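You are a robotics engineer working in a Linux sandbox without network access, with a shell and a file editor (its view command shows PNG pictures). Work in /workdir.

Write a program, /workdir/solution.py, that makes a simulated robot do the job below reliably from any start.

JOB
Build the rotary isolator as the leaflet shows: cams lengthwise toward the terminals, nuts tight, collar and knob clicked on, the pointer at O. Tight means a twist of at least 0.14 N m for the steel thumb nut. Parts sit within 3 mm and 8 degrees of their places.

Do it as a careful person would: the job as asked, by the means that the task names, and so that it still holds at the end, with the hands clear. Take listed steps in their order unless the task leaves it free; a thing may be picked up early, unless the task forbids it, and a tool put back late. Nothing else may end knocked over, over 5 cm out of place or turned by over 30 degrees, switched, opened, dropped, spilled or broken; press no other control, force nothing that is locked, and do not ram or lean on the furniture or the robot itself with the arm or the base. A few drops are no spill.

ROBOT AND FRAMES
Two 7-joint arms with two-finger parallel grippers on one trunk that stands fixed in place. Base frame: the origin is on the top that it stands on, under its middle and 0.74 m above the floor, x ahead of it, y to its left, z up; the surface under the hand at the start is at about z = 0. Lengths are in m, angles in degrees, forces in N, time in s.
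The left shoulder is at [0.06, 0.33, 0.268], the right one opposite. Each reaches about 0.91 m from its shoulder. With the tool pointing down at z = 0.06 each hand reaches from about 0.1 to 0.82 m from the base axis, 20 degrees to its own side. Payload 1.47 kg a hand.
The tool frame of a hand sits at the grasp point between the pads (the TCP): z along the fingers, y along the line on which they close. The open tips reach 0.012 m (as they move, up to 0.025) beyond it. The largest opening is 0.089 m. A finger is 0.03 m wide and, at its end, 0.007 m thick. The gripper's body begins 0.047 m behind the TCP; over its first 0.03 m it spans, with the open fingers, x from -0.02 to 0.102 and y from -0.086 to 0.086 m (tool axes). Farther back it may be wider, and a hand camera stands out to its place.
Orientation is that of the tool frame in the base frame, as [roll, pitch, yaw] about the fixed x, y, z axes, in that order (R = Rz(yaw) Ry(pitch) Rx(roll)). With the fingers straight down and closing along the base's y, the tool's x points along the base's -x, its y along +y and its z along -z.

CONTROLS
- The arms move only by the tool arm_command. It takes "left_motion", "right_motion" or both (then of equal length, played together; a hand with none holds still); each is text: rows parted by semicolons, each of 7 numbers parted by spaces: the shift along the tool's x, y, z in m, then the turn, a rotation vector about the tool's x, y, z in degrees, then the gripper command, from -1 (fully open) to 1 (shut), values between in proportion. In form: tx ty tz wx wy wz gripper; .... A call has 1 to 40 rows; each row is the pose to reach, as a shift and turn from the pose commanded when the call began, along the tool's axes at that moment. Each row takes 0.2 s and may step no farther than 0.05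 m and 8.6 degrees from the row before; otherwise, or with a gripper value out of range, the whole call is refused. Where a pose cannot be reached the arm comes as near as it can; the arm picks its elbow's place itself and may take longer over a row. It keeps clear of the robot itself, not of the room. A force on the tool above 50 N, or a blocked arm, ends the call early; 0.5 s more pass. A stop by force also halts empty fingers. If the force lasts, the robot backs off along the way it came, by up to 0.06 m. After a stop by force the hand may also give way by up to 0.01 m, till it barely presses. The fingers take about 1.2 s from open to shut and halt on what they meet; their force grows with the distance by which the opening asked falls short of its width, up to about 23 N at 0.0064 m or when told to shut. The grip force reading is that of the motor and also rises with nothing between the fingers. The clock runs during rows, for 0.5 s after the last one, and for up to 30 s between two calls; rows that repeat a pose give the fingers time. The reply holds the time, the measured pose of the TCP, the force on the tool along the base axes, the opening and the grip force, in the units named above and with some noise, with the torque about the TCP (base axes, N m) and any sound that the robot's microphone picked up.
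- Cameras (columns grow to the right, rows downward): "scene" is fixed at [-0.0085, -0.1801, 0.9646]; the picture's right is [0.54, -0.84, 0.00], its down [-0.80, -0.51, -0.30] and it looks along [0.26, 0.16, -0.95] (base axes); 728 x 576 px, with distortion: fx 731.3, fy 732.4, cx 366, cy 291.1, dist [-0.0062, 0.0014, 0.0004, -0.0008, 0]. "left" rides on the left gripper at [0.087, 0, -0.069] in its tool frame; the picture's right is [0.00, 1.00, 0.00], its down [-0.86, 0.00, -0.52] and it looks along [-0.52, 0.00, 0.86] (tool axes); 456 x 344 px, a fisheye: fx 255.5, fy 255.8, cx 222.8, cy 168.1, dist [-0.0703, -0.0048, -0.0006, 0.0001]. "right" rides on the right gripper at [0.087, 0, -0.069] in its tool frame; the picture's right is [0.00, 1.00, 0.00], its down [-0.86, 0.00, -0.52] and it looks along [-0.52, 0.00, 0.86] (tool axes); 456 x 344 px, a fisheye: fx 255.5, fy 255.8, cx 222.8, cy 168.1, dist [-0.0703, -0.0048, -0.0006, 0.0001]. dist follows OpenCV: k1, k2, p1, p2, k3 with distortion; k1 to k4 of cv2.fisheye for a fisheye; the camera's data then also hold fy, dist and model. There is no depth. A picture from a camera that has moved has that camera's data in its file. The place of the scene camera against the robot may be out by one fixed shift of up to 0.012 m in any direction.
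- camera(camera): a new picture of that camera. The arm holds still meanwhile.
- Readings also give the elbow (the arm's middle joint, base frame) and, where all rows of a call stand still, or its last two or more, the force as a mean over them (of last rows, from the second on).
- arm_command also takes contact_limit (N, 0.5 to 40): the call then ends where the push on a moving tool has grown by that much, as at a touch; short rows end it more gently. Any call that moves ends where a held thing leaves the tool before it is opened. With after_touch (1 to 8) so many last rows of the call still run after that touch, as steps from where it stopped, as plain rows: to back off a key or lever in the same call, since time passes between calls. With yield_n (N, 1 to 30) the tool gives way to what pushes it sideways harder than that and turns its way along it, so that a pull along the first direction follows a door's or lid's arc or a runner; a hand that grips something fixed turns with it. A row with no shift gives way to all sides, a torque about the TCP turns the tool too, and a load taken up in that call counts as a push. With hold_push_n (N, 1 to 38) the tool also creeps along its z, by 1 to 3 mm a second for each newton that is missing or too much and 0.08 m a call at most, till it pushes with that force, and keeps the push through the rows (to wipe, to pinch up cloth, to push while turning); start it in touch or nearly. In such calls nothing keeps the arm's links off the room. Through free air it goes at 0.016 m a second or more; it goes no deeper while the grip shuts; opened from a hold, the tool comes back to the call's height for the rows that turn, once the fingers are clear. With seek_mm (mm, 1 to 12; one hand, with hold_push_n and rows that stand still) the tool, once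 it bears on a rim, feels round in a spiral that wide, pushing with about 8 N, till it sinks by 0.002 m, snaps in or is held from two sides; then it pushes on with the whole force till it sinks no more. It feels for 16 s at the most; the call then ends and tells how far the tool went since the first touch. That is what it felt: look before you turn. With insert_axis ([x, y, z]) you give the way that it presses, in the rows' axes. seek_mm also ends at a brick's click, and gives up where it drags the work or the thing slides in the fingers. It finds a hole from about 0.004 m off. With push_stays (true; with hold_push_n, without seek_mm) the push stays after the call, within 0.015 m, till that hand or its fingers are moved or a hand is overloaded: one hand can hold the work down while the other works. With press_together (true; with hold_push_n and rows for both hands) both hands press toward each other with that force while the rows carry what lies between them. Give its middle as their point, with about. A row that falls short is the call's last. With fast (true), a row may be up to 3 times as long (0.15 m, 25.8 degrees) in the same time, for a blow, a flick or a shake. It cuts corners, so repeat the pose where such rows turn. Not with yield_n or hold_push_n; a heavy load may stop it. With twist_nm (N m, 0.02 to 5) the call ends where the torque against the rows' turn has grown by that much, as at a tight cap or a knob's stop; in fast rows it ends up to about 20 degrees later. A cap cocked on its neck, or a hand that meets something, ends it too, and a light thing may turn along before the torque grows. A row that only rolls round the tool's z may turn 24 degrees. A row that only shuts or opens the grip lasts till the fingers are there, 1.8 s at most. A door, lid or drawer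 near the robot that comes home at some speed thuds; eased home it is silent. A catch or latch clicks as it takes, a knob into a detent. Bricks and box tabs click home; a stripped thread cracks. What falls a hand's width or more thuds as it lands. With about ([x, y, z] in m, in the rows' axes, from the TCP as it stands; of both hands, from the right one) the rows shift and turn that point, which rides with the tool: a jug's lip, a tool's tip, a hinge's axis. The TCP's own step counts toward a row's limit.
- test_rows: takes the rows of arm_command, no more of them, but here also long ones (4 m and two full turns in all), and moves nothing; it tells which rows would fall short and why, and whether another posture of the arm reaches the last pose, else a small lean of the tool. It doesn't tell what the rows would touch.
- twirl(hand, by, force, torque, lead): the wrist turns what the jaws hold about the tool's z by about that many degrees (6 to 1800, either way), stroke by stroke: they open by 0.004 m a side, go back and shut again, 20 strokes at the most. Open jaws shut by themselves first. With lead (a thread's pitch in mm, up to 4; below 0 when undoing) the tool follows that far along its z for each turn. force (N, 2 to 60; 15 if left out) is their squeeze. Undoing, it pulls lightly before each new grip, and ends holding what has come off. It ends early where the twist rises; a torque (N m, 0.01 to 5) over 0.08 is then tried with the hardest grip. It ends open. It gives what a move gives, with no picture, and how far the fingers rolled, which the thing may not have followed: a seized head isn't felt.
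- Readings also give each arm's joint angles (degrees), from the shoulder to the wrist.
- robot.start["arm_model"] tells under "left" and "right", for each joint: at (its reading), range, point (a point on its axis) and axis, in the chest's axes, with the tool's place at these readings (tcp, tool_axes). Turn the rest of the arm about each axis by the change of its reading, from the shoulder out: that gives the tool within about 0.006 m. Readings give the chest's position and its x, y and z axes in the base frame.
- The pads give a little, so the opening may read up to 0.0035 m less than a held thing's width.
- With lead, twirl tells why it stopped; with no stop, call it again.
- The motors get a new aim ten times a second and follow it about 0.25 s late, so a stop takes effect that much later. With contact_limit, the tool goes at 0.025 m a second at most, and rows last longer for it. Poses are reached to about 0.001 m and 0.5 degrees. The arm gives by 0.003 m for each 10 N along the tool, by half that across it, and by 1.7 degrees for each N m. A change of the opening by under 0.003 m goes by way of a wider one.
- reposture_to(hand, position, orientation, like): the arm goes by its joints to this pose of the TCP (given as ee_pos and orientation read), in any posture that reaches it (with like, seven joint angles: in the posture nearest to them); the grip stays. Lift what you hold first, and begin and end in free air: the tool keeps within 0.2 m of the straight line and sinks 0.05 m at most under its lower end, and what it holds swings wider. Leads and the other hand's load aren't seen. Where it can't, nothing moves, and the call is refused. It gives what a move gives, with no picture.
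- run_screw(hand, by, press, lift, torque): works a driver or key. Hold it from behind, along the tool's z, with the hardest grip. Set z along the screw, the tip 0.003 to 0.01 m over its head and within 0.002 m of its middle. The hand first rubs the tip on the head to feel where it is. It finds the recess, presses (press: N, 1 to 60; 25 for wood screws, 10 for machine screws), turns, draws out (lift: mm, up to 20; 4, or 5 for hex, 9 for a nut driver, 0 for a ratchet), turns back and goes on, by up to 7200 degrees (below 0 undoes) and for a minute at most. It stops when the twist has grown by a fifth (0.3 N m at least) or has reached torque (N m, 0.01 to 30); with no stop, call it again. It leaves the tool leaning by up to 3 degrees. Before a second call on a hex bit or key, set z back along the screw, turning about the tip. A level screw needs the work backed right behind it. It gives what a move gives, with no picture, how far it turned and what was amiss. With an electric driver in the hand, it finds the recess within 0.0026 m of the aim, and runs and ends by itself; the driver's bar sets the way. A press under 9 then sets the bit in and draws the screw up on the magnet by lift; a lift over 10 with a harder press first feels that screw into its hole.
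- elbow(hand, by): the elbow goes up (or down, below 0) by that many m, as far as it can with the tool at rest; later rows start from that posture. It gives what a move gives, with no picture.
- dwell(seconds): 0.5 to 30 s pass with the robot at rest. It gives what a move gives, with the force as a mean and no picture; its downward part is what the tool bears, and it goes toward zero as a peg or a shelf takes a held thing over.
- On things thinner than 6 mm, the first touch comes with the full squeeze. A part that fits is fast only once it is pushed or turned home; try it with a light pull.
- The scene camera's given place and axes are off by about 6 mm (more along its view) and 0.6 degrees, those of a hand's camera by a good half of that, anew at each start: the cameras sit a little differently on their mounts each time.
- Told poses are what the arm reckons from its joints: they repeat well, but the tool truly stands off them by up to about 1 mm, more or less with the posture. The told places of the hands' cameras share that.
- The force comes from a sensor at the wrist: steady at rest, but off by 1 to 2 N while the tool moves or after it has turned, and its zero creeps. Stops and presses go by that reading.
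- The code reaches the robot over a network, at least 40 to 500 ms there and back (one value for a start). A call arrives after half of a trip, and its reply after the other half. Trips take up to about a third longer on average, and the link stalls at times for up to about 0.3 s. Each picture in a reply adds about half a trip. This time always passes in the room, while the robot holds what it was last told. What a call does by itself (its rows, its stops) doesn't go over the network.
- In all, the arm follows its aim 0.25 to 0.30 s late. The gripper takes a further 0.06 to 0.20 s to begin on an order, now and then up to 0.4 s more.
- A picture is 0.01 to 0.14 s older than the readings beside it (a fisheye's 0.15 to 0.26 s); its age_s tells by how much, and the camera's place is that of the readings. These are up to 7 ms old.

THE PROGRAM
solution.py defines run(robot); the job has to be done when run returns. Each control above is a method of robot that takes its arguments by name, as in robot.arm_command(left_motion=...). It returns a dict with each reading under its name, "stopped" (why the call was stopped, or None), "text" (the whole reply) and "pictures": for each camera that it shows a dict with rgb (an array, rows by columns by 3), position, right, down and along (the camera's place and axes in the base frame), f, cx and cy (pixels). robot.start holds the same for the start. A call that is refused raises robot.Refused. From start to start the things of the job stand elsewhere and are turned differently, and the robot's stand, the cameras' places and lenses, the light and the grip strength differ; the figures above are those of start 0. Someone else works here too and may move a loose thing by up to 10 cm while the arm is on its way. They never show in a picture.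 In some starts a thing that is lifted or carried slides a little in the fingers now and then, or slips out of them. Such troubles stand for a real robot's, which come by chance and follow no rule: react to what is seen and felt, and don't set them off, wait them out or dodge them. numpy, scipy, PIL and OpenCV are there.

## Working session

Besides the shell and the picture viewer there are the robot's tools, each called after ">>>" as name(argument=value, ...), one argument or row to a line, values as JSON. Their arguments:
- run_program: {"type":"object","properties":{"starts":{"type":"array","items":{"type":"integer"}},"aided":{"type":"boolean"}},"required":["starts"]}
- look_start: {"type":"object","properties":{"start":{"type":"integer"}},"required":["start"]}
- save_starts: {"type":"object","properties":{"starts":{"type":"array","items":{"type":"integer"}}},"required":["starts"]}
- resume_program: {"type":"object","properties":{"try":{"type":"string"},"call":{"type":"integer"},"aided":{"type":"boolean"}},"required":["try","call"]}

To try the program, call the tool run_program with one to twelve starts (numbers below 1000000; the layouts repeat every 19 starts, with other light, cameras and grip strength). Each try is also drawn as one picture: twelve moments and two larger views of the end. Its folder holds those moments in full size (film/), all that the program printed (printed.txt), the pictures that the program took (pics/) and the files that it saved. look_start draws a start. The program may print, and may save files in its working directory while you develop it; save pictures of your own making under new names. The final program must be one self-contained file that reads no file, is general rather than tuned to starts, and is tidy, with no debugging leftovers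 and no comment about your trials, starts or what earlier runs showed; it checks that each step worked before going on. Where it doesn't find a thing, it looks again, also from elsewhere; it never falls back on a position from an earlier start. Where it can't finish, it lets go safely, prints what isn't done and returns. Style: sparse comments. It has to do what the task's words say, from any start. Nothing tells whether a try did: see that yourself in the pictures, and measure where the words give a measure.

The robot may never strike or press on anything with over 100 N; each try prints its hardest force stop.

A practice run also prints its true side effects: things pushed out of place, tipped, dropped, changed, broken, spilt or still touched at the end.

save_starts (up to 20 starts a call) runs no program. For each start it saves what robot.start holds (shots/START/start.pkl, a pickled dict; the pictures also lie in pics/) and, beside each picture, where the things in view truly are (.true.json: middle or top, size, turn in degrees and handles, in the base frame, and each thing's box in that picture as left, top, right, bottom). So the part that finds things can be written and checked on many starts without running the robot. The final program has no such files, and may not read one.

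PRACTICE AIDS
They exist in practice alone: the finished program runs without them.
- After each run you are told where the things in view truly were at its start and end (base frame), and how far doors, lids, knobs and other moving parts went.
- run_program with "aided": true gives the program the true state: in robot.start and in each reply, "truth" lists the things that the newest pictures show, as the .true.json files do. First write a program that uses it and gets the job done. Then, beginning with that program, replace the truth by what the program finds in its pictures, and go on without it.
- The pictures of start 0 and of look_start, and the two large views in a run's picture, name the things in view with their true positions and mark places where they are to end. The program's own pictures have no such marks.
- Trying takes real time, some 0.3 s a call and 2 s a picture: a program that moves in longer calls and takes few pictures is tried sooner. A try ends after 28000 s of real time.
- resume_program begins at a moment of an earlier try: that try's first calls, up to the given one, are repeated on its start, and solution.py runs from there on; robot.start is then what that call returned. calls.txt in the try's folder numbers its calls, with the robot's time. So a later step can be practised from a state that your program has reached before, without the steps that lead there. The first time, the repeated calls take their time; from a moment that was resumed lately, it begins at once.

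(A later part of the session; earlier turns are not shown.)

```bash
cd /workdir/dev; cat d_find.py e_arm.py
```

```text
# ---------------------------------------------------------------- finding things

def chroma(colours):
    """Greenness and warmth, which shadows leave alone."""
    r, g, b = np.moveaxis(np.log(np.maximum(colours, 0) + 8), -1, 0)
    return np.stack([g - (r + b) / 2, r - b], axis=-1)


class Overhead:
    """A picture redrawn as seen from straight above."""
    STEP, LEVEL, HALF = 1.5 * MM, 13 * MM, 50

    def __init__(self, view, centre, reach):
        self.view = view
        a = np.arange(-reach, reach, self.STEP)
        self.grid = np.stack(np.broadcast_arrays(centre[0] + a[:, None], centre[1] + a, self.LEVEL), axis=-1)
        self.seen = view.shows(self.grid)
        self.seen &= np.linalg.norm(self.grid - view.eye, axis=2) < 1.9 * view.eye[2]
        colours = view.sample(view.project(self.grid))
        self.foreign = np.float32(view.foreign(colours))
        layers = np.dstack([np.log(np.maximum(colours.mean(axis=2), 0) + 20), 0.7 * self.foreign])
        dx, dy = np.gradient(layers, axis=(0, 1))
        inner = cv2.erode(np.uint8(self.seen), np.ones((3, 3)))
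        norm = inner / ((dx * dx + dy * dy).sum(axis=2) + 0.005)
        self.fields = cv2.GaussianBlur(np.float32(np.dstack([
            (dy * dy - dx * dx).sum(axis=2) * norm, -2 * (dx * dy).sum(axis=2) * norm,
            (self.foreign - 0.5) * self.seen])), (0, 0), 0.7)

    def template(self, slab, yaw):
        half = int((np.linalg.norm(slab.loops[0], axis=1).max() + 10 * MM) / self.STEP)
        spin = turn(yaw)[:2, :2]
        depth = slab.inside(np.moveaxis(np.mgrid[-half:half + 1, -half:half + 1], 0, -1) * self.STEP @ spin)
        inner, outer = depth > MM, (depth < -4 * MM) & (depth > -9 * MM)
        kernel = np.zeros((*depth.shape, 3), np.float32)
        kernel[..., 2] = 0.5 * (inner / inner.sum() - outer / outer.sum())
        points, sides = (np.vstack(v) @ spin.T for v in zip(*(along(loop, MM) for loop in slab.loops)))
        doubled = np.c_[sides[:, 0] ** 2 - sides[:, 1] ** 2, 2 * sides[:, 0] * sides[:, 1], np.zeros(len(sides))]
        np.add.at(kernel, tuple(np.rint(points / self.STEP).astype(int).T + half), 0.7 * doubled / len(points))
        return kernel, half

    def candidates(self, shape, least):
        """The likeliest poses of a shape that lies flat, and how well it matches there."""
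        yaws = np.arange(0, shape.period, 10) if shape.period else [0]
        scores = []
        for yaw in yaws:
            kernel, half = self.template(shape.face, yaw)
            padded = cv2.copyMakeBorder(self.fields, half, half, half, half, cv2.BORDER_CONSTANT)
            scores.append(cv2.matchTemplate(padded, kernel, cv2.TM_CCORR))
        best, poses = np.max(scores, axis=0), []
        for _ in range(8):
            cell = np.unravel_index(best.argmax(), best.shape)
            if best[cell] < least:
                break
            ray = self.grid[cell] - self.view.eye
            spot = self.view.eye + ray * (shape.face.top - self.view.eye[2]) / ray[2]
            poses.append((np.array([*spot[:2], 0, yaws[np.argmax([s[cell] for s in scores])], 0, 0]), best[cell]))
            best[np.linalg.norm(self.grid - self.grid[cell], axis=2) < shape.radius] = 0
        return poses


def tint(view, shape, pose):
    """The face's brightness, greenness, warmth and patchiness; NaN unless it lies in plain view on the mat."""
    face = shape.face_points[view.visible(shape, pose, shape.face_points)]
    ring = placed(np.c_[oval(2 * shape.radius + 14 * MM), np.zeros(48)], pose)
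    ring = ring[view.shows(ring) & ~shape.hides(ring, pose, view.eye)]
    if len(face) < 10 or len(ring) < 16 or view.shows(placed(shape.points, pose)).mean() < 0.85:
        return np.full(4, np.nan)
    colours = view.sample(view.project(placed(face, pose)))
    colour = np.median(colours, axis=0)
    patchy = np.percentile(np.linalg.norm(chroma(colours) - chroma(colour), axis=1), 96)
    around = view.sample(view.project(ring))
    mat = around[view.foreign(around) < 0.5]
    if len(mat) < 0.45 * len(around):
        return np.full(4, np.nan)
    light = np.log((colour.mean() + 8) / (np.median(mat.mean(axis=1)) + 8))
    return np.array([light, *(chroma(colour) - view.mat), patchy])


def mark_strength(view, shape, pose):
    marks, weights = shape.marks
    spots = placed(np.array(marks) * MM, pose)
    strength = np.log(view.sample(view.project(spots)).clip(0) + 8) @ weights
    return strength.mean() if view.shows(spots).all() else -9.0


FLAT = (5 * MM, 5 * MM, 0, 8, 0, 0)


def refine(view, shape, pose):
    """Fits a candidate; on glossy marked parts its outline may be that of the foot or of the top."""
    if not shape.marks:
        return fit(shape, [view], pose, FLAT)
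    fits = []
    for drop in (0.0, 0.5 * shape.face.top, shape.face.top):
        spot = pose[:2] + (pose[:2] - view.eye[:2]) * drop / (view.eye[2] - shape.face.top)
        turned = [np.array([*spot, 0, pose[3] + by, 0, 0]) for by in range(0, 360, 90 if shape.period else 12)]
        fits += [fit(shape, [view], p, FLAT) for p in sorted(turned, key=lambda p: -mark_strength(view, shape, p))[:2]]
    return max(fits, key=lambda found: found[1] + 0.5 * mark_strength(view, shape, found[0]))


class Thing:
    def __init__(self, kind, pose, quality, view):
        self.kind, self.shape, self.pose, self.quality, self.view = kind, kind.shape, pose, quality, view

    def overlaps(self, other):
        return any(a.shape.covers(b.pose[:3], a.pose, 5 * MM) for a, b in ((self, other), (other, self)))


def recognise(overhead, kinds):
    view, found = overhead.view, []
    for shape in dict.fromkeys(kind.shape for kind in kinds):
        alike = [kind for kind in kinds if kind.shape is shape]
        for rough, match in overhead.candidates(shape, alike[0].match):
            if any(kind.has_colour(tint(view, shape, rough)) for kind in alike):
                pose, score = refine(view, shape, rough)
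                colour = tint(view, shape, pose)
                found += [Thing(kind, pose, match + score, view) for kind in alike
                          if score > 0.42 and kind.has_colour(colour)]
    things = []
    for thing in sorted(found, key=lambda t: -t.quality - 20 * t.shape.radius * (t.shape.radius > 20 * MM)):
        if not any(thing.overlaps(other) for other in things):
            things.append(thing)
    return things


class Bench:
    """What lies where: loose things, fixed ones, and where bare mat has been seen."""
    CELL = 4 * MM

    def __init__(self):
        self.loose, self.fixed, self.last_place = [], [], {}
        self.cells = np.moveaxis(np.mgrid[-0.12:0.72:self.CELL, -0.64:0.64:self.CELL, 0:1], 0, -1)[:, :, 0]
        self.bare = np.zeros(self.cells.shape[:2], bool)

    def scan(self, view, centre, reach, kinds):
        near = view.shows(self.cells) & (np.linalg.norm(self.cells - view.eye, axis=2) < 2.3 * view.eye[2])
        self.bare |= near & (view.foreign(view.sample(view.project(self.cells))) < 0.3)
        self.loose = [thing for thing in self.loose if not self.has_gone(thing, view)]
        for new in recognise(Overhead(view, centre, reach), kinds):
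            spot = new.pose[None, :3] + new.shape.face.top * UP
            if any(shape.covers(spot, pose, 0)[0] or shape.hides(spot, pose, view.eye)[0] for shape, pose in self.fixed):
                continue
            rivals = [old for old in self.loose if old.overlaps(new)]
            if all(old.kind is new.kind or old.quality < new.quality + 0.1 for old in rivals):
                self.loose = [old for old in self.loose if old not in rivals] + [new]
                self.last_place[new.kind] = new.pose

    @staticmethod
    def has_gone(thing, view):
        face = placed(thing.shape.face_points, thing.pose)
        plain = view.shows(face).all() and distance(thing.pose, view.eye) < 1.2 * view.eye[2]
        return plain and view.foreign(view.sample(view.project(face))).mean() < 0.25

    def best(self, kind):
        return max((thing for thing in self.loose if thing.kind is kind), key=lambda t: t.quality, default=None)

    def obstacles(self, but=None):
        """Points on everything but one thing; whatever is unknown is taken to rise steeply from its rim."""
        known = self.fixed + [(thing.shape, thing.pose) for thing in self.loose]
        unknown = ~self.bare
        for shape, pose in known:
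            unknown &= ~shape.covers(self.cells, pose, 12 * MM)
        inward = self.CELL * cv2.distanceTransform(np.uint8(unknown), cv2.DIST_L2, 3)[unknown]
        rest = np.c_[self.cells[unknown][:, :2], 5 * MM + 1.9 * inward][inward < 0.09]
        return np.vstack([rest] + [placed(shape.hull, pose) for shape, pose in known if not (but and pose is but.pose)])


# ---------------------------------------------------------------- arms

FULL_GAP = 0.0889
TRAVEL_Z = 0.145
WRIST_RANGE = 160.0


class Trouble(Exception):
    """A step did not work."""


def tool_axes(heading, lean=0.0):
    """`heading` is the side the hand camera is on; `lean` tips the hand toward it."""
    return turn(heading, 0.0, lean) @ np.diag([1.0, -1.0, -1.0])


def station(point, heading, z=None, lean=0.0):
    return np.array([point[0], point[1], point[2] if z is None else z, heading, lean])


def raised(stop, z):
    return station(stop, stop[3], z, stop[4])


def room(stop, opening, obstacles):
    """How near the hand comes to any obstacle on its way down to a station."""
    p = (obstacles - stop[:3]) @ tool_axes(*stop[3:])
    tip, pad = finger_reach(opening), opening / 2
    blocks = ((-0.016, 0.016, pad + 0.008, tip), (-0.016, 0.016, pad + 0.015, tip - 0.008),
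              (-0.018, 0.018, pad + 0.022, tip - 0.035), (-0.022, 0.022, max(pad + 0.045, 0.062), tip - 0.046),
              (-0.04, 0.108, 0.045, -0.046))
    gaps = [np.linalg.norm(np.maximum(0, [np.maximum(back - p[:, 0], p[:, 0] - front), np.abs(p[:, 1]) - side,
                                          p[:, 2] - end]), axis=0) for back, front, side, end in blocks]
    return float(np.min(gaps, initial=1.0))


class Arm:
    """One arm. Rows count from the commanded pose, so that is kept track of as `aim`."""

    def __init__(self, robot, name):
        self.robot, self.name = robot, name
        self.side = 1 if name == "left" else -1
        self.shoulder = np.add(robot.start["arm_model"][name]["point"][0], robot.start["chest position"])
        self.mount = np.zeros(6)
        self.parked = False
        self.read(robot.start)
        self.opening = self.gap

    def read(self, reply, sent=None):
        self.reply = reply
        self.at = np.array(reply[self.name + "_ee_pos"], float)
        self.axes = Rotation.from_euler("xyz", reply[self.name + "_orientation"], degrees=True).as_matrix()
        self.gap = reply[self.name + "_finger_gap"]
        self.force = np.array(reply[self.name + "_ft_force"], float)
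        self.aim, self.aim_axes = self.at, self.axes
        if sent is not None and "measured one" not in (reply["stopped"] or ""):
            miss = self.at - sent[:3]
            self.aim = self.at - 0.5 * miss * (np.abs(miss) < 1.3 * MM)
            askew = Rotation.from_matrix(self.axes.T @ tool_axes(*sent[3:])).as_rotvec()
            self.aim_axes = self.axes @ Rotation.from_rotvec(0.5 * askew * (np.abs(askew) < 0.012)).as_matrix()
        return reply

    @property
    def heading(self):
        return bearing(self.axes[:, 0])

    @property
    def here(self):
        return station(self.aim, bearing(self.aim_axes[:, 0]), lean=-np.degrees(np.arcsin(self.aim_axes[2, 0])))

    def outward(self, point):
        return bearing(np.subtract(point[:2], self.shoulder[:2]))

    def wrist(self, stop):
        return wrap(stop[3] - self.outward(stop))

    def trace(self, path, stride, swing):
        """Stations along a path; it curves round the shoulder and keeps the wrist off its stop."""
        stops = [np.array([distance(s, self.shoulder), self.outward(s), s[2], self.wrist(s), s[4]])
                 for s in (self.here, *path)]
        steps = []
        for a, b in zip(stops, stops[1:]):
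            radial, around, rise, twist, tip = b - a
            length = np.linalg.norm([radial, np.radians(around) * max(a[0], b[0]), rise])
            count = int(max(length / stride, np.hypot(around + twist, tip) / swing)) + 1
            steps += [station(self.shoulder + r * unit(angle), angle + wrist, z, lean)
                      for r, angle, z, wrist, lean in np.linspace(a, b, count + 1)[1:]]
        return steps

    def motion(self, steps, opening):
        grip = np.clip(1 - 2 * opening / FULL_GAP, -1, 1)
        rows = [(*((stop[:3] - self.aim) @ self.aim_axes),
                 *Rotation.from_matrix(self.aim_axes.T @ tool_axes(*stop[3:])).as_rotvec(degrees=True), grip)
                for stop in steps]
        return {self.name + "_motion": ";".join(" ".join("%.5f" % v for v in row) for row in rows)}

    def call(self, control, sent=None, **arguments):
        self.parked = False
        return self.read(getattr(self.robot, control)(**arguments), sent)

    def play(self, steps, **options):
        return self.call("arm_command", steps[-1], **self.motion(steps, self.opening), **options)

    def reaches(self, path, opening):
        if any(abs(self.wrist(stop)) > WRIST_RANGE for stop in path):
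            return False
        try:
            return "short" not in self.robot.test_rows(**self.motion(self.trace(path, 0.15, 45.0), opening))["text"]
        except self.robot.Refused:
            return False

    def go(self, *path, opening=None, within=3 * MM):
        """Moves through free air and comes to rest."""
        self.opening = self.opening if opening is None else opening
        for _ in range(3):
            steps = self.trace(path, 0.045, 8.0)
            steps += steps[-1:] * 2
            for first in range(0, len(steps), 40):
                if self.play(steps[first:first + 40])["stopped"]:
                    raise Trouble("the %s hand met something" % self.name)
            path = path[-1:]
            if np.linalg.norm(self.at - path[0][:3]) < within:
                return
        if np.linalg.norm(self.at - path[0][:3]) > 3 * MM:
            raise Trouble("the %s hand fell short" % self.name)

    def feel(self, stop, limit, stride=3 * MM):
        """Moves straight to a station, unless the push grows by `limit`; tells whether it did."""
        count = min(40, int(np.linalg.norm(stop[:3] - self.aim) / stride) + 1)
        steps = [station(point, stop[3], lean=stop[4]) for point in np.linspace(self.aim, stop[:3], count + 1)[1:]]
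        return bool(self.play(steps, contact_limit=limit)["stopped"])

    def grip(self, opening):
        self.opening = opening
        self.play([self.here])

    def look(self):
        picture = self.robot.camera(camera=self.name)["pictures"][self.name]
        return View(picture, self.at, self.axes, self.gap, self.mount)

    def park(self):
        """Goes out of the other arm's way and takes up the plain, elbow-up posture."""
        if self.parked:
            return
        home = station((self.shoulder[0] + 0.22, self.shoulder[1] + self.side * 0.09, 0.28), -self.side * 70)
        if self.at[2] < 0.25:
            self.go(home, within=10 * MM)
        plain = [-22, -50, 0, 148, 0, 82, -92]
        if np.abs(np.subtract(self.reply[self.name + "_joint angles"], plain)).max() > 6:
            angles = Rotation.from_matrix(tool_axes(home[3])).as_euler("xyz", degrees=True)
            self.call("reposture_to", hand=self.name, position=home[:3].tolist(), orientation=angles.tolist(), like=plain)
        self.parked = True
```

```bash
cd /workdir/dev; cat f_job.py
```

```text
# ---------------------------------------------------------------- the job

class Lost(Trouble):
    """The part in the hand has slid or has left it."""


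class Hold:
    """Where a part sits in the hand."""

    def __init__(self, arm, kind, shape, pose):
        self.arm, self.kind, self.shape = arm, kind, shape
        self.offset, self.spin = (pose[:3] - arm.at) @ arm.axes, arm.axes.T @ turn(*pose[3:])
        self.facing, self.lean, self.gap = arm.heading - pose[3], arm.here[4], arm.gap

    def pose(self):
        roll, pitch, yaw = Rotation.from_matrix(self.arm.axes @ self.spin).as_euler("xyz", degrees=True)
        return np.array([*(self.arm.at + self.arm.axes @ self.offset), yaw, roll, pitch])

    def station(self, point, yaw):
        heading = yaw + self.facing
        return station(point[:3] - tool_axes(heading, self.lean) @ self.offset, heading, lean=self.lean)


class Grasp:
    def __init__(self, arm, kind, grip, flip, lean):
        self.arm, self.kind, self.grip, self.flip, self.lean = arm, kind, grip, flip, lean
        self.width = grip[3] * MM
        self.opening = self.width + 15 * MM
        self.fetch = lean > 0 or grip != kind.grips[0]

    def station(self, pose):
        heading = pose[3] + self.grip[2] + self.flip
        corner = 15 * MM * np.sin(np.radians(self.lean))
        tips = max(self.kind.tips, max(self.kind.tips - 3 * MM, 2 * MM) + corner)
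        middle = placed(np.array([self.grip[0] * MM, self.grip[1] * MM, tips]), pose)
        return station(middle - finger_reach(self.width) * tool_axes(heading, self.lean)[:, 2], heading, lean=self.lean)


# Per step: the part, its seat along the studs' line and its height there, and the height where it first meets a post.
STEPS = [("spindle", 0, 8, 20), ("cam", 0, 20, 92), ("brown wafer", 0, 20, 78), ("cam", 0, 34, 92),
         ("black wafer", 0, 34, 78), ("cam", 0, 48, 92), ("grey wafer", 0, 48, 78), ("top plate", 0, 62, 78),
         ("bush", 0, 62, 92), ("nut", STUD_SPAN, 70, 78), ("nut", -STUD_SPAN, 70, 78),
         ("collar", 0, 70, 84), ("knob", 0, 80, 92)]

# Offsets to try when a part lands on a rim, in mm along and across the pads.
PROBES = [(0, 0), (1.3, 0), (-1.3, 0), (0, 1.3), (0, -1.3), (2.8, 0), (-2.8, 0), (1.8, 1.8), (-1.8, 1.8), (-1.8, -1.8),
          (1.8, -1.8)]

# Places for the left hand to look from, as (x, y, z, heading, lean); mirrored for the right.
LOOKOUTS = [(0.30, 0.38, 0.22, 0, 0), (0.22, 0.16, 0.22, 0, 0), (0.19, 0.10, 0.21, -125, 10),
            (0.42, 0.30, 0.22, -160, 10), (0.36, 0.06, 0.22, 180, 10)]
MORE_LOOKOUTS = [(0.44, 0.14, 0.20, 180, 5), (0.21, 0.0, 0.24, -90, 5), (0.40, 0.44, 0.20, -120, 5),
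                 (0.24, 0.46, 0.20, -60, 5), (0.33, 0.25, 0.24, -90, 5), (0.13, 0.10, 0.20, -30, 5),
                 (0.22, 0.06, 0.22, -160, 10)]


class Job:
    def __init__(self, robot):
        self.robot = robot
        self.arms = [Arm(robot, "right"), Arm(robot, "left")]
        self.bench = Bench()
        self.wanted = [name for name, *_ in STEPS]
        self.base = {}
        self.hold = None

    def use(self, arm):
        for other in self.arms:
            if other is not arm:
                other.park()
        return arm

    def kinds(self):
        return [KINDS[name] for name in dict.fromkeys(self.wanted)]

    # ---- looking

    def view_from(self, arm, lookout):
        x, y, z, heading, lean = lookout
        stop = station((x, arm.side * y, z), arm.side * heading, lean=lean)
        if not self.use(arm).reaches([stop], FULL_GAP):
            return None
        arm.go(stop, opening=FULL_GAP, within=10 * MM)
        return arm.look()

    def scan(self, view, kinds):
        if view:
            self.bench.scan(view, view.eye - 0.06 * view.tool_axes[:, 0], 0.28, kinds)

    def find(self, kind):
        last = self.bench.last_place.get(kind, np.array([0.3, 0.0]))
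        places = [(arm, lookout) for lookout in LOOKOUTS + MORE_LOOKOUTS for arm in self.arms]
        places.sort(key=lambda p: distance(last, (p[1][0], p[0].side * p[1][1])) + 0.1 * (p[0].side * last[1] < 0))
        while not self.bench.best(kind):
            if not places:
                raise Trouble("the %s was not found" % kind.name)
            self.scan(self.view_from(*places.pop(0)), self.kinds() + [kind] * (kind.name == "base"))
        return self.bench.best(kind)

    def calibrate(self, arm, rough):
        """Finds the base as this arm reckons it, and how its camera sits, from views all round it."""
        views = []
        for heading, back in ((180, 0.025), (90, 0.05), (0, 0), (-90, 0)):
            stop = station(rough[:3] - back * unit(180), -arm.side * heading, 0.13)
            if self.use(arm).reaches([stop], FULL_GAP):
                arm.go(stop, opening=FULL_GAP)
                views.append(arm.look())
        pose, score = fit(BASE, views, rough, (0.01, 0.01, 0, 3, 0, 0), (8, 5, 3, 2, 1.5, 1.5), mount=arm.mount)
        if len(views) < 3 or score < 0.5:
            raise Trouble("the base was not seen clearly")
        return max((pose, pose + [0, 0, 0, 180, 0, 0]), key=lambda p: self.lettering(views, p))

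    @staticmethod
    def lettering(views, pose):
        """How much print shows where the base has its FRONT label."""
        line = placed(np.c_[np.linspace(-10, 10, 41), np.full(41, -35.5), np.full(41, 3.5)] * MM, pose)
        return np.mean([np.abs(np.diff(np.log(view.sample(view.project(line))[:, 1].clip(0) + 8))).mean()
                        for view in views if view.shows(line).all() and not BASE.hides(line, pose, view.eye).any()]
                       or [0])

    def survey(self):
        for arm in self.arms:
            arm.park()
        for arm in self.arms[::-1]:
            views = [view for view in [self.view_from(arm, lookout) for lookout in LOOKOUTS] if view]
            if not self.base:
                self.scan(views[-1], [KINDS["base"]])
                rough = self.find(KINDS["base"]).pose
            rough = self.base[arm] = self.calibrate(arm, rough)
            self.bench.loose = [thing for thing in self.bench.loose if thing.kind.name != "base"]
            self.bench.fixed = [(BASE, rough)]
            for view in views:
                view.remount(arm.mount)
                self.scan(view, self.kinds())

    # ---- picking up and putting down

    def plan(self, thing, refused):
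        obstacles = self.bench.obstacles(but=thing)
        obstacles = obstacles[np.linalg.norm(obstacles[:, :2] - thing.pose[:2], axis=1) < 0.17]
        step = 90 if thing.kind.name == "spindle" else 180 if thing.shape.period or thing.shape.marks else 15
        options = []
        for arm, grip, flip, lean in product(self.arms, thing.kind.grips, range(0, 360, step), (0, 6, 12, 18)):
            grasp = Grasp(arm, thing.kind, grip, flip, lean)
            stop = grasp.station(thing.pose)
            stretch = distance(stop[:3] + 0.3 * np.sin(np.radians(lean)) * unit(stop[3]), arm.shoulder)
            across = -arm.side * stop[1]
            if stretch < 0.17 or across > 0.15 or abs(arm.wrist(stop)) > WRIST_RANGE:
                continue
            if grasp.fetch and thing.kind.name == "spindle":
                continue
            spare = room(stop, grasp.opening, obstacles)
            cost = (5 * grasp.fetch + 0.1 * lean + 10 * max(0, across + 0.03) + abs(arm.wrist(stop)) / 200
                    + 60 * max(0, 0.21 - stretch) + 300 * max(0, 0.012 - spare) + 10 * (spare < 2 * MM)
                    + 0.3 * arm.parked + 8 * sum(a is arm and np.allclose(s, stop, atol=0.01) for a, s in refused))
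            options.append((cost, grasp, stop))
        for _, grasp, stop in sorted(options, key=lambda option: option[0])[:60]:
            nearer = stop - [*(6 * MM * unit(grasp.arm.outward(stop))), 0, 0]
            if self.use(grasp.arm).reaches([raised(stop, TRAVEL_Z), stop, nearer], grasp.opening):
                return grasp
        raise Trouble("the %s is out of reach" % thing.kind.name)

    def grab(self, kind, refused):
        """One attempt to take a part from where it lies; gives the grasp that was used."""
        thing = self.find(kind)
        grasp = self.plan(thing, refused)
        arm, planned = grasp.arm, thing.pose
        arm.go(raised(grasp.station(planned), TRAVEL_Z), opening=FULL_GAP)
        above = arm.look()
        self.bench.loose.remove(thing)
        self.bench.scan(above, planned, 0.17, self.kinds())
        thing = next((t for t in self.bench.loose if t.kind is kind and distance(t.pose, planned) < 15 * MM), None)
        if thing is None:
            return None
        period = 360 if thing.shape.marks else thing.shape.period
        thing.pose[3] = planned[3] + (wrap(thing.pose[3] - planned[3], period) if period else 0)
        if abs(thing.pose[3] - planned[3]) > 12:
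            return None
        stop = grasp.station(thing.pose)
        if not arm.reaches([stop], grasp.opening):
            refused.append((arm, stop))
            return None
        arm.go(raised(stop, thing.shape.height + 0.034), opening=max(grasp.opening, 0.06))
        close = arm.look()
        pose, score = fit(thing.shape, [close], thing.pose, FLAT)
        if score < 0.4 or distance(pose, thing.pose) > 4 * MM:
            self.bench.loose.remove(thing)
            arm.go(raised(stop, TRAVEL_Z))
            return None
        pose = fit(thing.shape, [above, close], pose, (2 * MM, 2 * MM, 0.5 * MM, 3, 0, 0), (2, 1.5))[0]
        pose[2] = 0
        stop = grasp.station(pose)
        arm.go(raised(stop, thing.shape.height + 0.029), opening=grasp.opening)
        if not arm.feel(stop, 5, 4 * MM):
            arm.grip(0)
            if abs(arm.gap - grasp.width) < (5 if grasp.fetch else 2.5) * MM:
                self.take(grasp, thing, pose)
                return grasp
            arm.grip(grasp.opening)
        refused.append((arm, grasp.station(thing.pose)))
        arm.go(raised(arm.here, TRAVEL_Z))
        return None

    def take(self, grasp, thing, pose):
        """Notes a gripped part, which the jaws have centred and squared."""
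        arm, shape = grasp.arm, thing.shape
        self.bench.loose.remove(thing)
        if shape is SPINDLE_IN_STAND:
            self.bench.fixed.append((STAND, pose.copy()))
            shape, pose[2] = SPINDLE, 4 * MM
        pose[:3] += arm.axes[:, 1] * ((arm.at - grasp.station(pose)[:3]) @ arm.axes[:, 1])
        if shape is not CAM:
            pose[3] = arm.heading - grasp.grip[2] - grasp.flip
        self.hold = Hold(arm, thing.kind, shape, pose)

    def carry(self, *path, within=3 * MM):
        arm = self.hold.arm
        try:
            arm.go(*path, within=within)
        finally:
            if arm.gap < self.hold.gap - 5 * MM:
                self.bench.last_place[self.hold.kind] = arm.at
                self.hold = None
                raise Lost("a part left the %s hand" % arm.name)

    def travel_z(self):
        return max(TRAVEL_Z, 0.112 + self.hold.offset[2])

    def release(self, slack=8 * MM):
        arm = self.hold.arm
        arm.grip(arm.gap + slack)
        self.hold = None
        arm.go(raised(arm.here, max(TRAVEL_Z, arm.at[2] + 0.03)))

    def put_down(self):
        """Sets the part in the hand on bare mat where it is easy to take again."""
        hold, arm = self.hold, self.hold.arm
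        obstacles = self.bench.obstacles()
        spots = np.array([(x, arm.side * y, 0) for x in np.arange(0.14, 0.45, 0.015) for y in np.arange(-0.05, 0.45, 0.015)])
        spots = spots[[distance(s, arm.shoulder) > 0.245 and np.hypot(*s[:2]) > 0.17 for s in spots]]
        free = cKDTree(obstacles[:, :2]).query(spots[:, :2])[0] - hold.shape.radius
        merit = np.minimum(free, 0.045) - 0.03 * np.linalg.norm(spots[:, :2] - arm.at[:2], axis=1)
        for spot, twist in product(spots[np.argsort(-merit)[:12]], (0, 45, -45, 90, -90)):
            stop = hold.station(spot, arm.outward(spot) + twist - hold.facing)
            path = [raised(stop, self.travel_z()), raised(stop, stop[2] + 0.02)]
            if room(stop, hold.gap + 8 * MM, obstacles) > 6 * MM and arm.reaches(path + [stop], hold.gap):
                self.carry(*path)
                arm.feel(raised(stop, stop[2] - 2 * MM), 3, 2 * MM)
                pose = hold.pose() * [1, 1, 0, 1, 0, 0]
                self.bench.loose.append(Thing(hold.kind, pose, 2.5, None))
                self.bench.last_place[hold.kind] = pose
                return self.release(14 * MM)
        raise Trouble("there is no room to put the %s down" % hold.kind.name)

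    def pick(self, kind):
        refused = []
        for _ in range(10):
            grasp = self.grab(kind, refused)
            if grasp:
                self.carry(raised(grasp.arm.here, self.travel_z()))
                if not grasp.fetch:
                    return
                self.put_down()
        raise Trouble("the %s could not be picked up" % kind.name)

    # ---- fitting

    def seat_for(self, across, height):
        """The part's pose on the base, the way round that suits the wrist."""
        hold, base = self.hold, self.base[self.hold.arm]
        point = placed(np.array([across, 0, height]) * MM, base)
        if hold.shape.marks:
            yaws = [base[3]]
        elif hold.shape is SPINDLE:
            yaws = [base[3] + by - hold.facing for by in (90, 270)]
        elif hold.shape.period:
            yaws = [base[3], base[3] + 180]
        else:
            yaws = [base[3] + by - hold.facing for by in (0, 180)]
        yaw = min(yaws, key=lambda y: abs(hold.arm.wrist(hold.station(point, y))))
        return np.array([*point, yaw, 0, 0])

    def slid(self):
        hold = self.hold
        expected = hold.pose()
        pose, score = fit(hold.shape, [hold.arm.look()], expected, (3 * MM, 3 * MM, 1 * MM, 3, 3, 3))
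        return False

    def lower(self, stop, z, limit, stride):
        """Goes down to a height; tells whether it got there."""
        arm = self.hold.arm
        for _ in range(2):
            if not arm.feel(raised(stop, z), limit, stride):
                break
            if arm.at[2] < z + 1.5 * MM:
                break
        return arm.at[2] < z + 1.5 * MM

    def insert(self, seat, entry):
        hold, arm = self.hold, self.hold.arm
        stop = hold.station(seat, seat[3])
        self.carry(raised(stop, self.travel_z()))
        if self.slid():
            raise Lost("the %s slid in the fingers" % hold.kind.name)
        rim = stop[2] + entry - seat[2]
        name = hold.kind.name
        end = stop[2] + 0.5 * MM
        if hold.shape is CAM:
            end = max(end, 0.031 + finger_reach(hold.gap))
        for along_pads, across in PROBES:
            probe = stop + [*(np.array([along_pads, across, 0]) * MM @ turn(stop[3]).T), 0, 0]
            self.carry(raised(probe, rim + 3 * MM), within=0.7 * MM)
            if name == "nut":
                return self.screw(stop, rim)
            if self.lower(probe, max(end, rim - 6 * MM), 10, 1.5 * MM):
                break
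        else:
            raise Trouble("the %s did not go on" % name)
        self.lower(stop, end, 10, 3.5 * MM)
        if name in ("collar", "knob"):
            for _ in range(2):
                arm.feel(raised(stop, end - 8 * MM), 25, 1 * MM)
        if arm.at[2] > end + 2 * MM:
            raise Trouble("the %s did not go home" % name)
        self.release(6 * MM)

    def screw(self, stop, rim):
        arm = self.hold.arm
        arm.feel(raised(stop, rim - 5 * MM), 3, 1 * MM)
        for _ in range(4):
            reply = arm.call("twirl", hand=arm.name, by=1800, lead=1.0, torque=0.2)
            if reply["stopped"]:
                break
        self.release(6 * MM)

    def build(self):
        self.survey()
        for name, across, height, entry in STEPS:
            self.pick(KINDS[name])
            arm, shape, seat = self.hold.arm, self.hold.shape, self.seat_for(across, height)
            self.insert(seat, entry * MM)
            arm.look()
            self.bench.fixed.append((shape, seat))
            self.wanted.pop(0)
        for arm in self.arms:
            arm.park()


def run(robot):
    job = Job(robot)
    try:
        job.build()
    except (Trouble, robot.Refused) as trouble:
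        print("Stopped because %s. Not fitted: %s." % (trouble, ", ".join(job.wanted)))
```

```bash
cd /workdir/dev; cat z_debug.py util.py; ls ../runs; ls ../runs/015_start14; ls ..
```

```text
# ======== development instrumentation
import pickle as _pk, traceback as _tb, sys as _sys, time as _time
np.set_printoptions(suppress=True, precision=2, linewidth=200)
LOG = []
ST = dict(n=0, t=0.0, truth=None, job=None, tag='')
def P(*a): print('[%d %.0f]' % (ST['n'], ST['t']), *a, flush=True)
class Spy:
    def __init__(self, robot): self._r = robot; self.start = robot.start; self.Refused = robot.Refused
    def __getattr__(self, name):
        def f(**k):
            try: r = getattr(self._r, name)(**k)
            except self._r.Refused as e:
                P('REFUSED', name, str(e)[:200]); raise
            finally: ST['n'] += 1
            ST['t'] = r.get('time_s', ST['t'])
            if r.get('truth'): ST['truth'] = r['truth']
            if name != 'test_rows':
                extra = [l for l in r['text'].split('\n') if l.strip() and not any(l.startswith(p) for p in ('time_s', 'left_', 'right_', 'chest', 'stopped in')) and 'joints allow' not in l]
                opts = {a: b for a, b in k.items() if not a.endswith('motion') and a not in ('position', 'orientation', 'like')}
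                if name != 'camera' and (extra or r.get('stopped') or name == 'twirl' or 'hold_push_n' in k):
                    h = k.get('hand') or ('left' if 'left_motion' in k else 'right')
                    P(name, opts, 'at', np.array(r[h + '_ee_pos']) * 1000, 'F', r[h + '_ft_force'], 'T', r[h + '_torque'], 'gap', r[h + '_finger_gap'], '| stopped:', (r.get('stopped') or '-').replace('the force on the tool changed by as much as was asked', 'TOUCH').replace('the commanded pose now lies on the row\'s line, as far along as the tool got', 'line'), '|', ' / '.join(extra)[:400])
            return r
        return f
def _look(self):
    r = self.robot.camera(camera=self.name)
    p = r["pictures"][self.name]
    j = ST['job']; h = j.hold
    LOG.append(dict(tag=_sys._getframe(1).f_code.co_name, step=len(STEPS) - len(j.wanted), arm=self.name, pic=p, at=self.at, axes=self.axes, gap=self.gap, mount=self.mount.copy(), truth=r.get('truth'), t=ST['t'], n=ST['n'],
                    hold=h.pose() if h else None, base=j.base.get(self)))
    return View(p, self.at, self.axes, self.gap, self.mount)
Arm.look = _look
def _true(name, pose):
    T = [t for t in ST['truth'] or [] if name.split()[0] in t['name'] and name.split()[-1] in t['name']]
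    if not T: return ''
    t = min(T, key=lambda t: distance(t['centre'], pose))
    return 'truth %s z%s yaw %s tilt %s' % (np.array(t['centre'][:2]) * 1000, t.get('foot_top_z'), t.get('yaw'), t.get('tilt'))
def _wrap(cls, name, after=None, before=None):
    f = getattr(cls, name)
    def g(self, *a, **k):
        if before: before(self, *a, **k)
        r = f(self, *a, **k)
        if after: after(self, r, *a, **k)
        return r
    setattr(cls, name, g)
def _pp(p): return '%s %s' % (np.array(p[:3]) * 1000, np.array(p[3:]).round(1))
_wrap(Job, 'calibrate', lambda s, r, arm, rough: P('base', arm.name, _pp(r), 'mount', arm.mount * 1000))
_wrap(Job, 'survey', lambda s, r: P('loose', '; '.join('%s %.0f,%.0f,%.0f q%.2f' % (t.kind.name, *(t.pose[:2] * 1000), t.pose[3], t.quality) for t in s.bench.loose)))
_wrap(Job, 'plan', lambda s, g, t, ref: P('plan', t.kind.name, g.arm.name, g.grip, 'lean', g.lean, _pp(g.station(t.pose)), 'room %.0f' % (1000 * room(g.station(t.pose), g.opening, s.bench.obstacles(but=t))), 'FETCH' * g.fetch))
_wrap(Job, 'grab', lambda s, g, k, ref: g or P('GRAB FAILED', k.name))
_wrap(Job, 'take', lambda s, r, g, t, p: P('take', t.kind.name, _pp(p), 'gap', g.arm.gap, 'offset', s.hold.offset * 1000, _true(t.kind.name, p)))
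_wrap(Job, 'view_from', None, lambda s, arm, l: len(s.base) > 1 and P('SEARCH', arm.name, l))
_wrap(Job, 'release', None, lambda s, *a: P('release', s.hold.kind.name, _pp(s.hold.pose()), 'F', s.hold.arm.force))
_wrap(Job, 'insert', None, lambda s, seat, e: P('== insert', s.hold.kind.name, _pp(seat)))
_fit = fit
def fit(shape, views, pose, *a, **k):
    r = _fit(shape, views, pose, *a, **k)
    who = _sys._getframe(1).f_code.co_name
    if who in ('slid', 'seated', 'calibrate'):
        h = ST['job'].hold
        P('fit', who, 'd', _pp(r[0] - pose), 'score %.2f' % r[1], ('expected ' + _pp(pose) + _true(h.kind.name, pose)) if h else '')
    return r
_init = Job.__init__
def _job_init(self, robot): _init(self, robot); ST['job'] = self
Job.__init__ = _job_init
_run = run
def run(robot):
    t0 = _time.time()
    try: _run(Spy(robot))
    except Exception: print(_tb.format_exc())
    finally:
        _pk.dump(LOG, open('log.pkl', 'wb')); P('end; real %.0f s, %d pictures' % (_time.time() - t0, len(LOG)))
import pickle, numpy as np, cv2, os
D=os.path.dirname(os.path.abspath(__file__))
def src(*names): return ''.join(open(f'{D}/{n}.py').read() for n in names)
def overlay(g, view, shape, pose, others=(), z=5, half=None, flip=True):
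    P=g['placed'](shape.points,np.array(pose,float)); uv=view.project(P); seen=view.visible(shape,np.array(pose,float),shape.points,others)
    c=(uv.min(0)+uv.max(0))/2; half=half or int((uv.max(0)-uv.min(0)).max()/2+8)
    S=400; z=S/(2*half)
    M=np.array([[z,0,S/2-z*c[0]],[0,z,S/2-z*c[1]]])
    if flip: M=np.array([[-z,0,S/2+z*c[0]],[0,-z,S/2+z*c[1]]])
    im=cv2.warpAffine(np.ascontiguousarray(view.lens['rgb'][...,::-1]),M,(S,S),flags=cv2.INTER_CUBIC)
    for p in uv[seen]: cv2.circle(im,tuple(np.int32(16*(M@[*p,1]))),14,(255,255,0),-1,cv2.LINE_AA,4)
    return im
def sheet(ims,n=5,name='a',S=400):
    ims=[cv2.resize(i,(S,S),interpolation=cv2.INTER_AREA) for i in ims]
    while len(ims)%n: ims.append(np.zeros_like(ims[0]))
    cv2.imwrite(f'{D}/../v/{name}.png',np.vstack([np.hstack(ims[i:i+n]) for i in range(0,len(ims),n)]))
def load(run): return pickle.load(open(f'{D}/../runs/{run}/log.pkl','rb'))
def mkview(g,l,mount=None): return g['View'](l['pic'],l['at'],l['axes'],l['gap'],l['mount'] if mount is None else mount)
def raw(l): return np.ascontiguousarray(l['pic']['rgb'][::-1,::-1,::-1])
002_start0
003_start0
004_start0
005_start0
006_start0
007_start0
008_start0
009_start19
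009_start20
009_start21
009_start22
009_start23
009_start24
010_start5
011_start5
012_start19
013_start14
013_start8
014_start8
015_start14
015_start8
calls.txt
film
film.png
log.pkl
pics
printed.txt
solution.py
dev
pics
runs
shots
solution.py
start0
v
```

```bash
cd /workdir; ls v pics; cat runs/015_start14/printed.txt | cut -c1-260 | tail -80
```

```text
pics:

v:
a.png
b.png
m0.png
m1.png
m2.png
[193 342] fit slid d [-0.   -0.26 -0.57] [0.7 2.4 1.4] score 0.66 expected [325.12  19.61 114.  ] [-90.    0.3   0.2]truth [325.  20.] z[0.034, 0.048] yaw -90.0 tilt 0
[196 350] release cam [325.06  19.82  48.5 ] [-89.9  -0.    0.6] F [0.1 0.1 0.1]
[201 358] plan grey wafer left (0, 0, 0, 54) lean 0 [198.37  37.11  27.07] [186.3   0. ] room 39 
[209 371] take grey wafer [198.38  36.29  -0.  ] [-354.    0.    0.] gap 0.0539 offset [ 0.17 -0.05 26.9 ] truth [199.  36.] z[0.0, 0.014] yaw -174.0 tilt 0
[210 373] == insert grey wafer [324.41  19.26  48.  ] [449.7   0.    0. ]
[212 377] fit slid d [-0.22 -0.63 -0.22] [-0.3  0.3  0.1] score 0.73 expected [324.45  20.34 117.8 ] [89.9 -0.1  0.3]truth [324.  21.] z[0.118, 0.132] yaw -90.0 tilt 0
[215 383] release grey wafer [324.7   19.69  48.3 ] [89.8 -0.   0.2] F [ 0.2  0.4 -0.5]
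[220 391] plan top plate right (0, 31, 90, 54) lean 0 [392.56 -18.24  24.07] [357.1   0. ] room 8 FETCH
[228 405] take top plate [423.93 -20.07   0.  ] [-272.6    0.     0. ] gap 0.0539 offset [30.46  0.09 23.9 ] truth [424. -20.] z[0.0, 0.008] yaw -92.0 tilt 0
[232 414] arm_command {'contact_limit': 3} at [158.6 -82.9  23.8] F [-0.3, 0.0, -0.3] T [-0.01, -0.05, 0.01] gap 0.0539 | stopped: stopped in row 12 (right hand): TOUCH; line | 
[232 414] release top plate [169.88 -54.61  -0.1 ] [158.2   0.   -0.3] F [-0.3  0.  -0.3]
[235 418] plan top plate right (0, 0, 0, 54) lean 0 [169.88 -54.61  24.07] [158.2   0. ] room 44 
[243 431] take top plate [170.02 -54.95   0.  ] [158.3   0.    0. ] gap 0.0539 offset [ 0.37 -0.   23.8 ] truth [170. -55.] z[0.0, 0.008] yaw -22.0 tilt 0
[244 433] == insert top plate [324.99  19.43  62.  ] [450.   0.   0.]
[246 436] fit slid d [ 0.56 -0.25 -0.18] [-0.4  0.1 -0.1] score 0.74 expected [325.72  19.49 121.8 ] [90.1 -0.3  0.3]truth [326.  20.] z[0.121, 0.13] yaw -90.0 tilt 0
[249 442] release top plate [325.3   19.61  62.4 ] [90.1 -0.   0. ] F [ 0.1 -0.3 -0.7]
[255 451] plan bush left (0, 0, 0, 22) lean 0 [253.38 150.    33.56] [345.   0.] room 19 
[263 463] take bush [253.27 150.08   0.  ] [-360.    0.    0.] gap 0.0217 offset [ 0.13  0.18 33.6 ] truth [253. 150.] z[0.0, 0.015] yaw 102.0 tilt 0
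[264 465] == insert bush [324.41  19.26  62.  ] [-75.3   0.    0. ]
[266 468] fit slid d [-0.12  0.18 -0.02] [ 0.   0.2 -0.3] score 0.76 expected [324.14  18.87 111.8 ] [-75.2  -0.1  -0.1]truth [324.  19.] z[0.112, 0.127] yaw 26.0 tilt 0
[270 476] release bush [324.32  19.99  62.7 ] [-75.6  -0.3   0.2] F [-0.1  0.  -0.1]
[276 485] plan nut right (0, 0, 0, 22) lean 0 [268.5  -83.66  30.06] [0. 0.] room 11 
[284 497] take nut [269.59 -83.7    0.  ] [0.2 0.  0. ] gap 0.0217 offset [ 0.34 -0.05 29.7 ] truth [270. -84.] z[0.0, 0.014] yaw -27.0 tilt 0
[285 499] == insert nut [324.99 -18.57  70.  ] [450.   0.   0.]
[287 503] fit slid d [ 0.43 -1.19 -0.17] [ 0.   0.1 -1.3] score 0.68 expected [325.65 -18.25 115.5 ] [89.8  0.1 -0.3]truth [326. -18.] z[0.116, 0.13] yaw 63.0 tilt 1
[289 507] arm_command {'contact_limit': 3} at [324.8 -18.2 105.4] F [-1.3, 0.1, 1.8] T [0.06, 0.03, -0.02] gap 0.0217 | stopped: stopped in row 7 (right hand): TOUCH; line | 
[290 570] twirl {'hand': 'right', 'by': 1800, 'lead': 1.0, 'torque': 0.2} at [324.9 -18.1 102.2] F [-0.1, -1.3, 0.6] T [0.15, 0.01, 0.05] gap 0.0335 | stopped: - | fingers rolled: 1140.0 / strokes: 7
[291 640] twirl {'hand': 'right', 'by': 1800, 'lead': 1.0, 'torque': 0.2} at [324.6 -18.2  99.6] F [-0.1, -0.6, 0.3] T [0.07, 0.0, 0.03] gap 0.0329 | stopped: - | fingers rolled: 1060.0 / strokes: 7
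[292 661] twirl {'hand': 'right', 'by': 1800, 'lead': 1.0, 'torque': 0.2} at [324.6 -18.4  99.2] F [0.6, 0.2, -0.4] T [0.0, 0.08, -0.01] gap 0.0329 | stopped: the twist at the wrist rose to the torque asked for | fingers rolled: 1.0 / strokes: 2 / stopped: the
[292 661] release nut [325.01 -17.93  69.51] [63.5 -0.3 -0.6] F [ 0.6  0.2 -0.4]
[296 664] plan nut right (0, 0, 0, 22) lean 0 [ 294.56 -289.4    30.06] [15.  0.] room 46 
[304 677] take nut [ 294.64 -290.57    0.  ] [-0.3  0.   0. ] gap 0.022 offset [-0.32  0.   29.6 ] truth [ 295. -291.] z[0.0, 0.014] yaw -47.0 tilt 0
[305 678] == insert nut [325.    57.43  70.  ] [435.   0.   0.]
[307 682] fit slid d [ 0.41 -1.15 -0.1 ] [ 0.   0.8 -1.3] score 0.57 expected [323.45  58.07 114.5 ] [75.3  0.   0.3]truth [324.  58.] z[0.114, 0.129] yaw 29.0 tilt 0
[311 689] arm_command {'contact_limit': 3} at [324.8  57.9 106. ] F [0.4, 0.4, 0.3] T [-0.06, 0.03, 0.01] gap 0.022 | stopped: stopped in row 7 (right hand): TOUCH; line | 
[312 751] twirl {'hand': 'right', 'by': 1800, 'lead': 1.0, 'torque': 0.2} at [324.7  58.1 103.4] F [-0.4, -0.1, 0.3] T [0.0, -0.05, 0.02] gap 0.0329 | stopped: - | fingers rolled: 1090.0 / strokes: 7
[313 812] twirl {'hand': 'right', 'by': 1800, 'lead': 1.0, 'torque': 0.2} at [324.7  58.5 100.4] F [-0.1, 0.2, 0.1] T [-0.03, -0.01, 0.01] gap 0.0329 | stopped: - | fingers rolled: 900.0 / strokes: 6
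[314 836] twirl {'hand': 'right', 'by': 1800, 'lead': 1.0, 'torque': 0.2} at [324.2  58.2  99.7] F [0.5, 0.9, -0.5] T [-0.09, 0.05, -0.04] gap 0.0329 | stopped: the twist at the wrist rose to the torque asked for | fingers rolled: 146.0 / strokes: 3 / stopped:
[314 836] release nut [324.51  58.3   70.1 ] [-71.2   0.8  -0.5] F [ 0.5  0.9 -0.5]
[318 840] plan collar right (0, 0, 0, 56) lean 0 [ 413.52 -179.99   24.71] [301.6   0. ] room 8 
[320 843] GRAB FAILED collar
[320 843] SEARCH right (0.44, 0.14, 0.2, 180, 5)
[321 843] SEARCH right (0.33, 0.25, 0.24, -90, 5)
[325 850] plan collar right (0, 0, 0, 56) lean 0 [ 412.95 -179.93   24.71] [301.5   0. ] room 8 
[327 857] GRAB FAILED collar
[327 857] SEARCH right (0.44, 0.14, 0.2, 180, 5)
[328 857] SEARCH right (0.33, 0.25, 0.24, -90, 5)
[332 864] plan collar right (0, 0, 0, 56) lean 0 [ 412.93 -180.16   24.71] [301.4   0. ] room 9 
[334 871] GRAB FAILED collar
[334 871] SEARCH right (0.44, 0.14, 0.2, 180, 5)
[335 871] SEARCH right (0.33, 0.25, 0.24, -90, 5)
[339 877] plan collar right (0, 0, 0, 56) lean 0 [ 412.94 -179.59   24.71] [301.5   0. ] room 8 
[341 884] GRAB FAILED collar
[341 884] SEARCH right (0.44, 0.14, 0.2, 180, 5)
[342 884] SEARCH right (0.33, 0.25, 0.24, -90, 5)
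[346 891] plan collar right (0, 0, 0, 56) lean 0 [ 412.9  -179.67   24.71] [301.3   0. ] room 8 
[348 898] GRAB FAILED collar
[348 898] SEARCH right (0.44, 0.14, 0.2, 180, 5)
[349 898] SEARCH right (0.33, 0.25, 0.24, -90, 5)
[353 905] plan collar right (0, 0, 0, 56) lean 0 [ 412.95 -179.76   24.71] [301.4   0. ] room 8 
[355 912] GRAB FAILED collar
[355 912] SEARCH right (0.44, 0.14, 0.2, 180, 5)
[356 912] SEARCH right (0.33, 0.25, 0.24, -90, 5)
[360 918] plan collar right (0, 0, 0, 56) lean 0 [ 412.8  -179.92   24.71] [301.3   0. ] room 9 
[362 925] GRAB FAILED collar
[362 925] SEARCH right (0.44, 0.14, 0.2, 180, 5)
[363 925] SEARCH right (0.33, 0.25, 0.24, -90, 5)
[367 932] plan collar right (0, 0, 0, 56) lean 0 [ 412.89 -179.53   24.71] [301.3   0. ] room 8 
[369 939] GRAB FAILED collar
[369 939] SEARCH right (0.44, 0.14, 0.2, 180, 5)
[370 939] SEARCH right (0.33, 0.25, 0.24, -90, 5)
[374 946] plan collar right (0, 0, 0, 56) lean 0 [ 413.04 -179.68   24.71] [301.5   0. ] room 8 
[376 953] GRAB FAILED collar
[376 953] SEARCH right (0.44, 0.14, 0.2, 180, 5)
[377 953] SEARCH right (0.33, 0.25, 0.24, -90, 5)
[381 960] plan collar right (0, 0, 0, 56) lean 0 [ 413.13 -179.64   24.71] [301.3   0. ] room 8 
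[383 967] GRAB FAILED collar
Stopped because the collar could not be picked up. Not fitted: collar, knob.
                                                                                                                                                                                                                                                                    
[383 967] end; real 1319 s, 88 pictures
```

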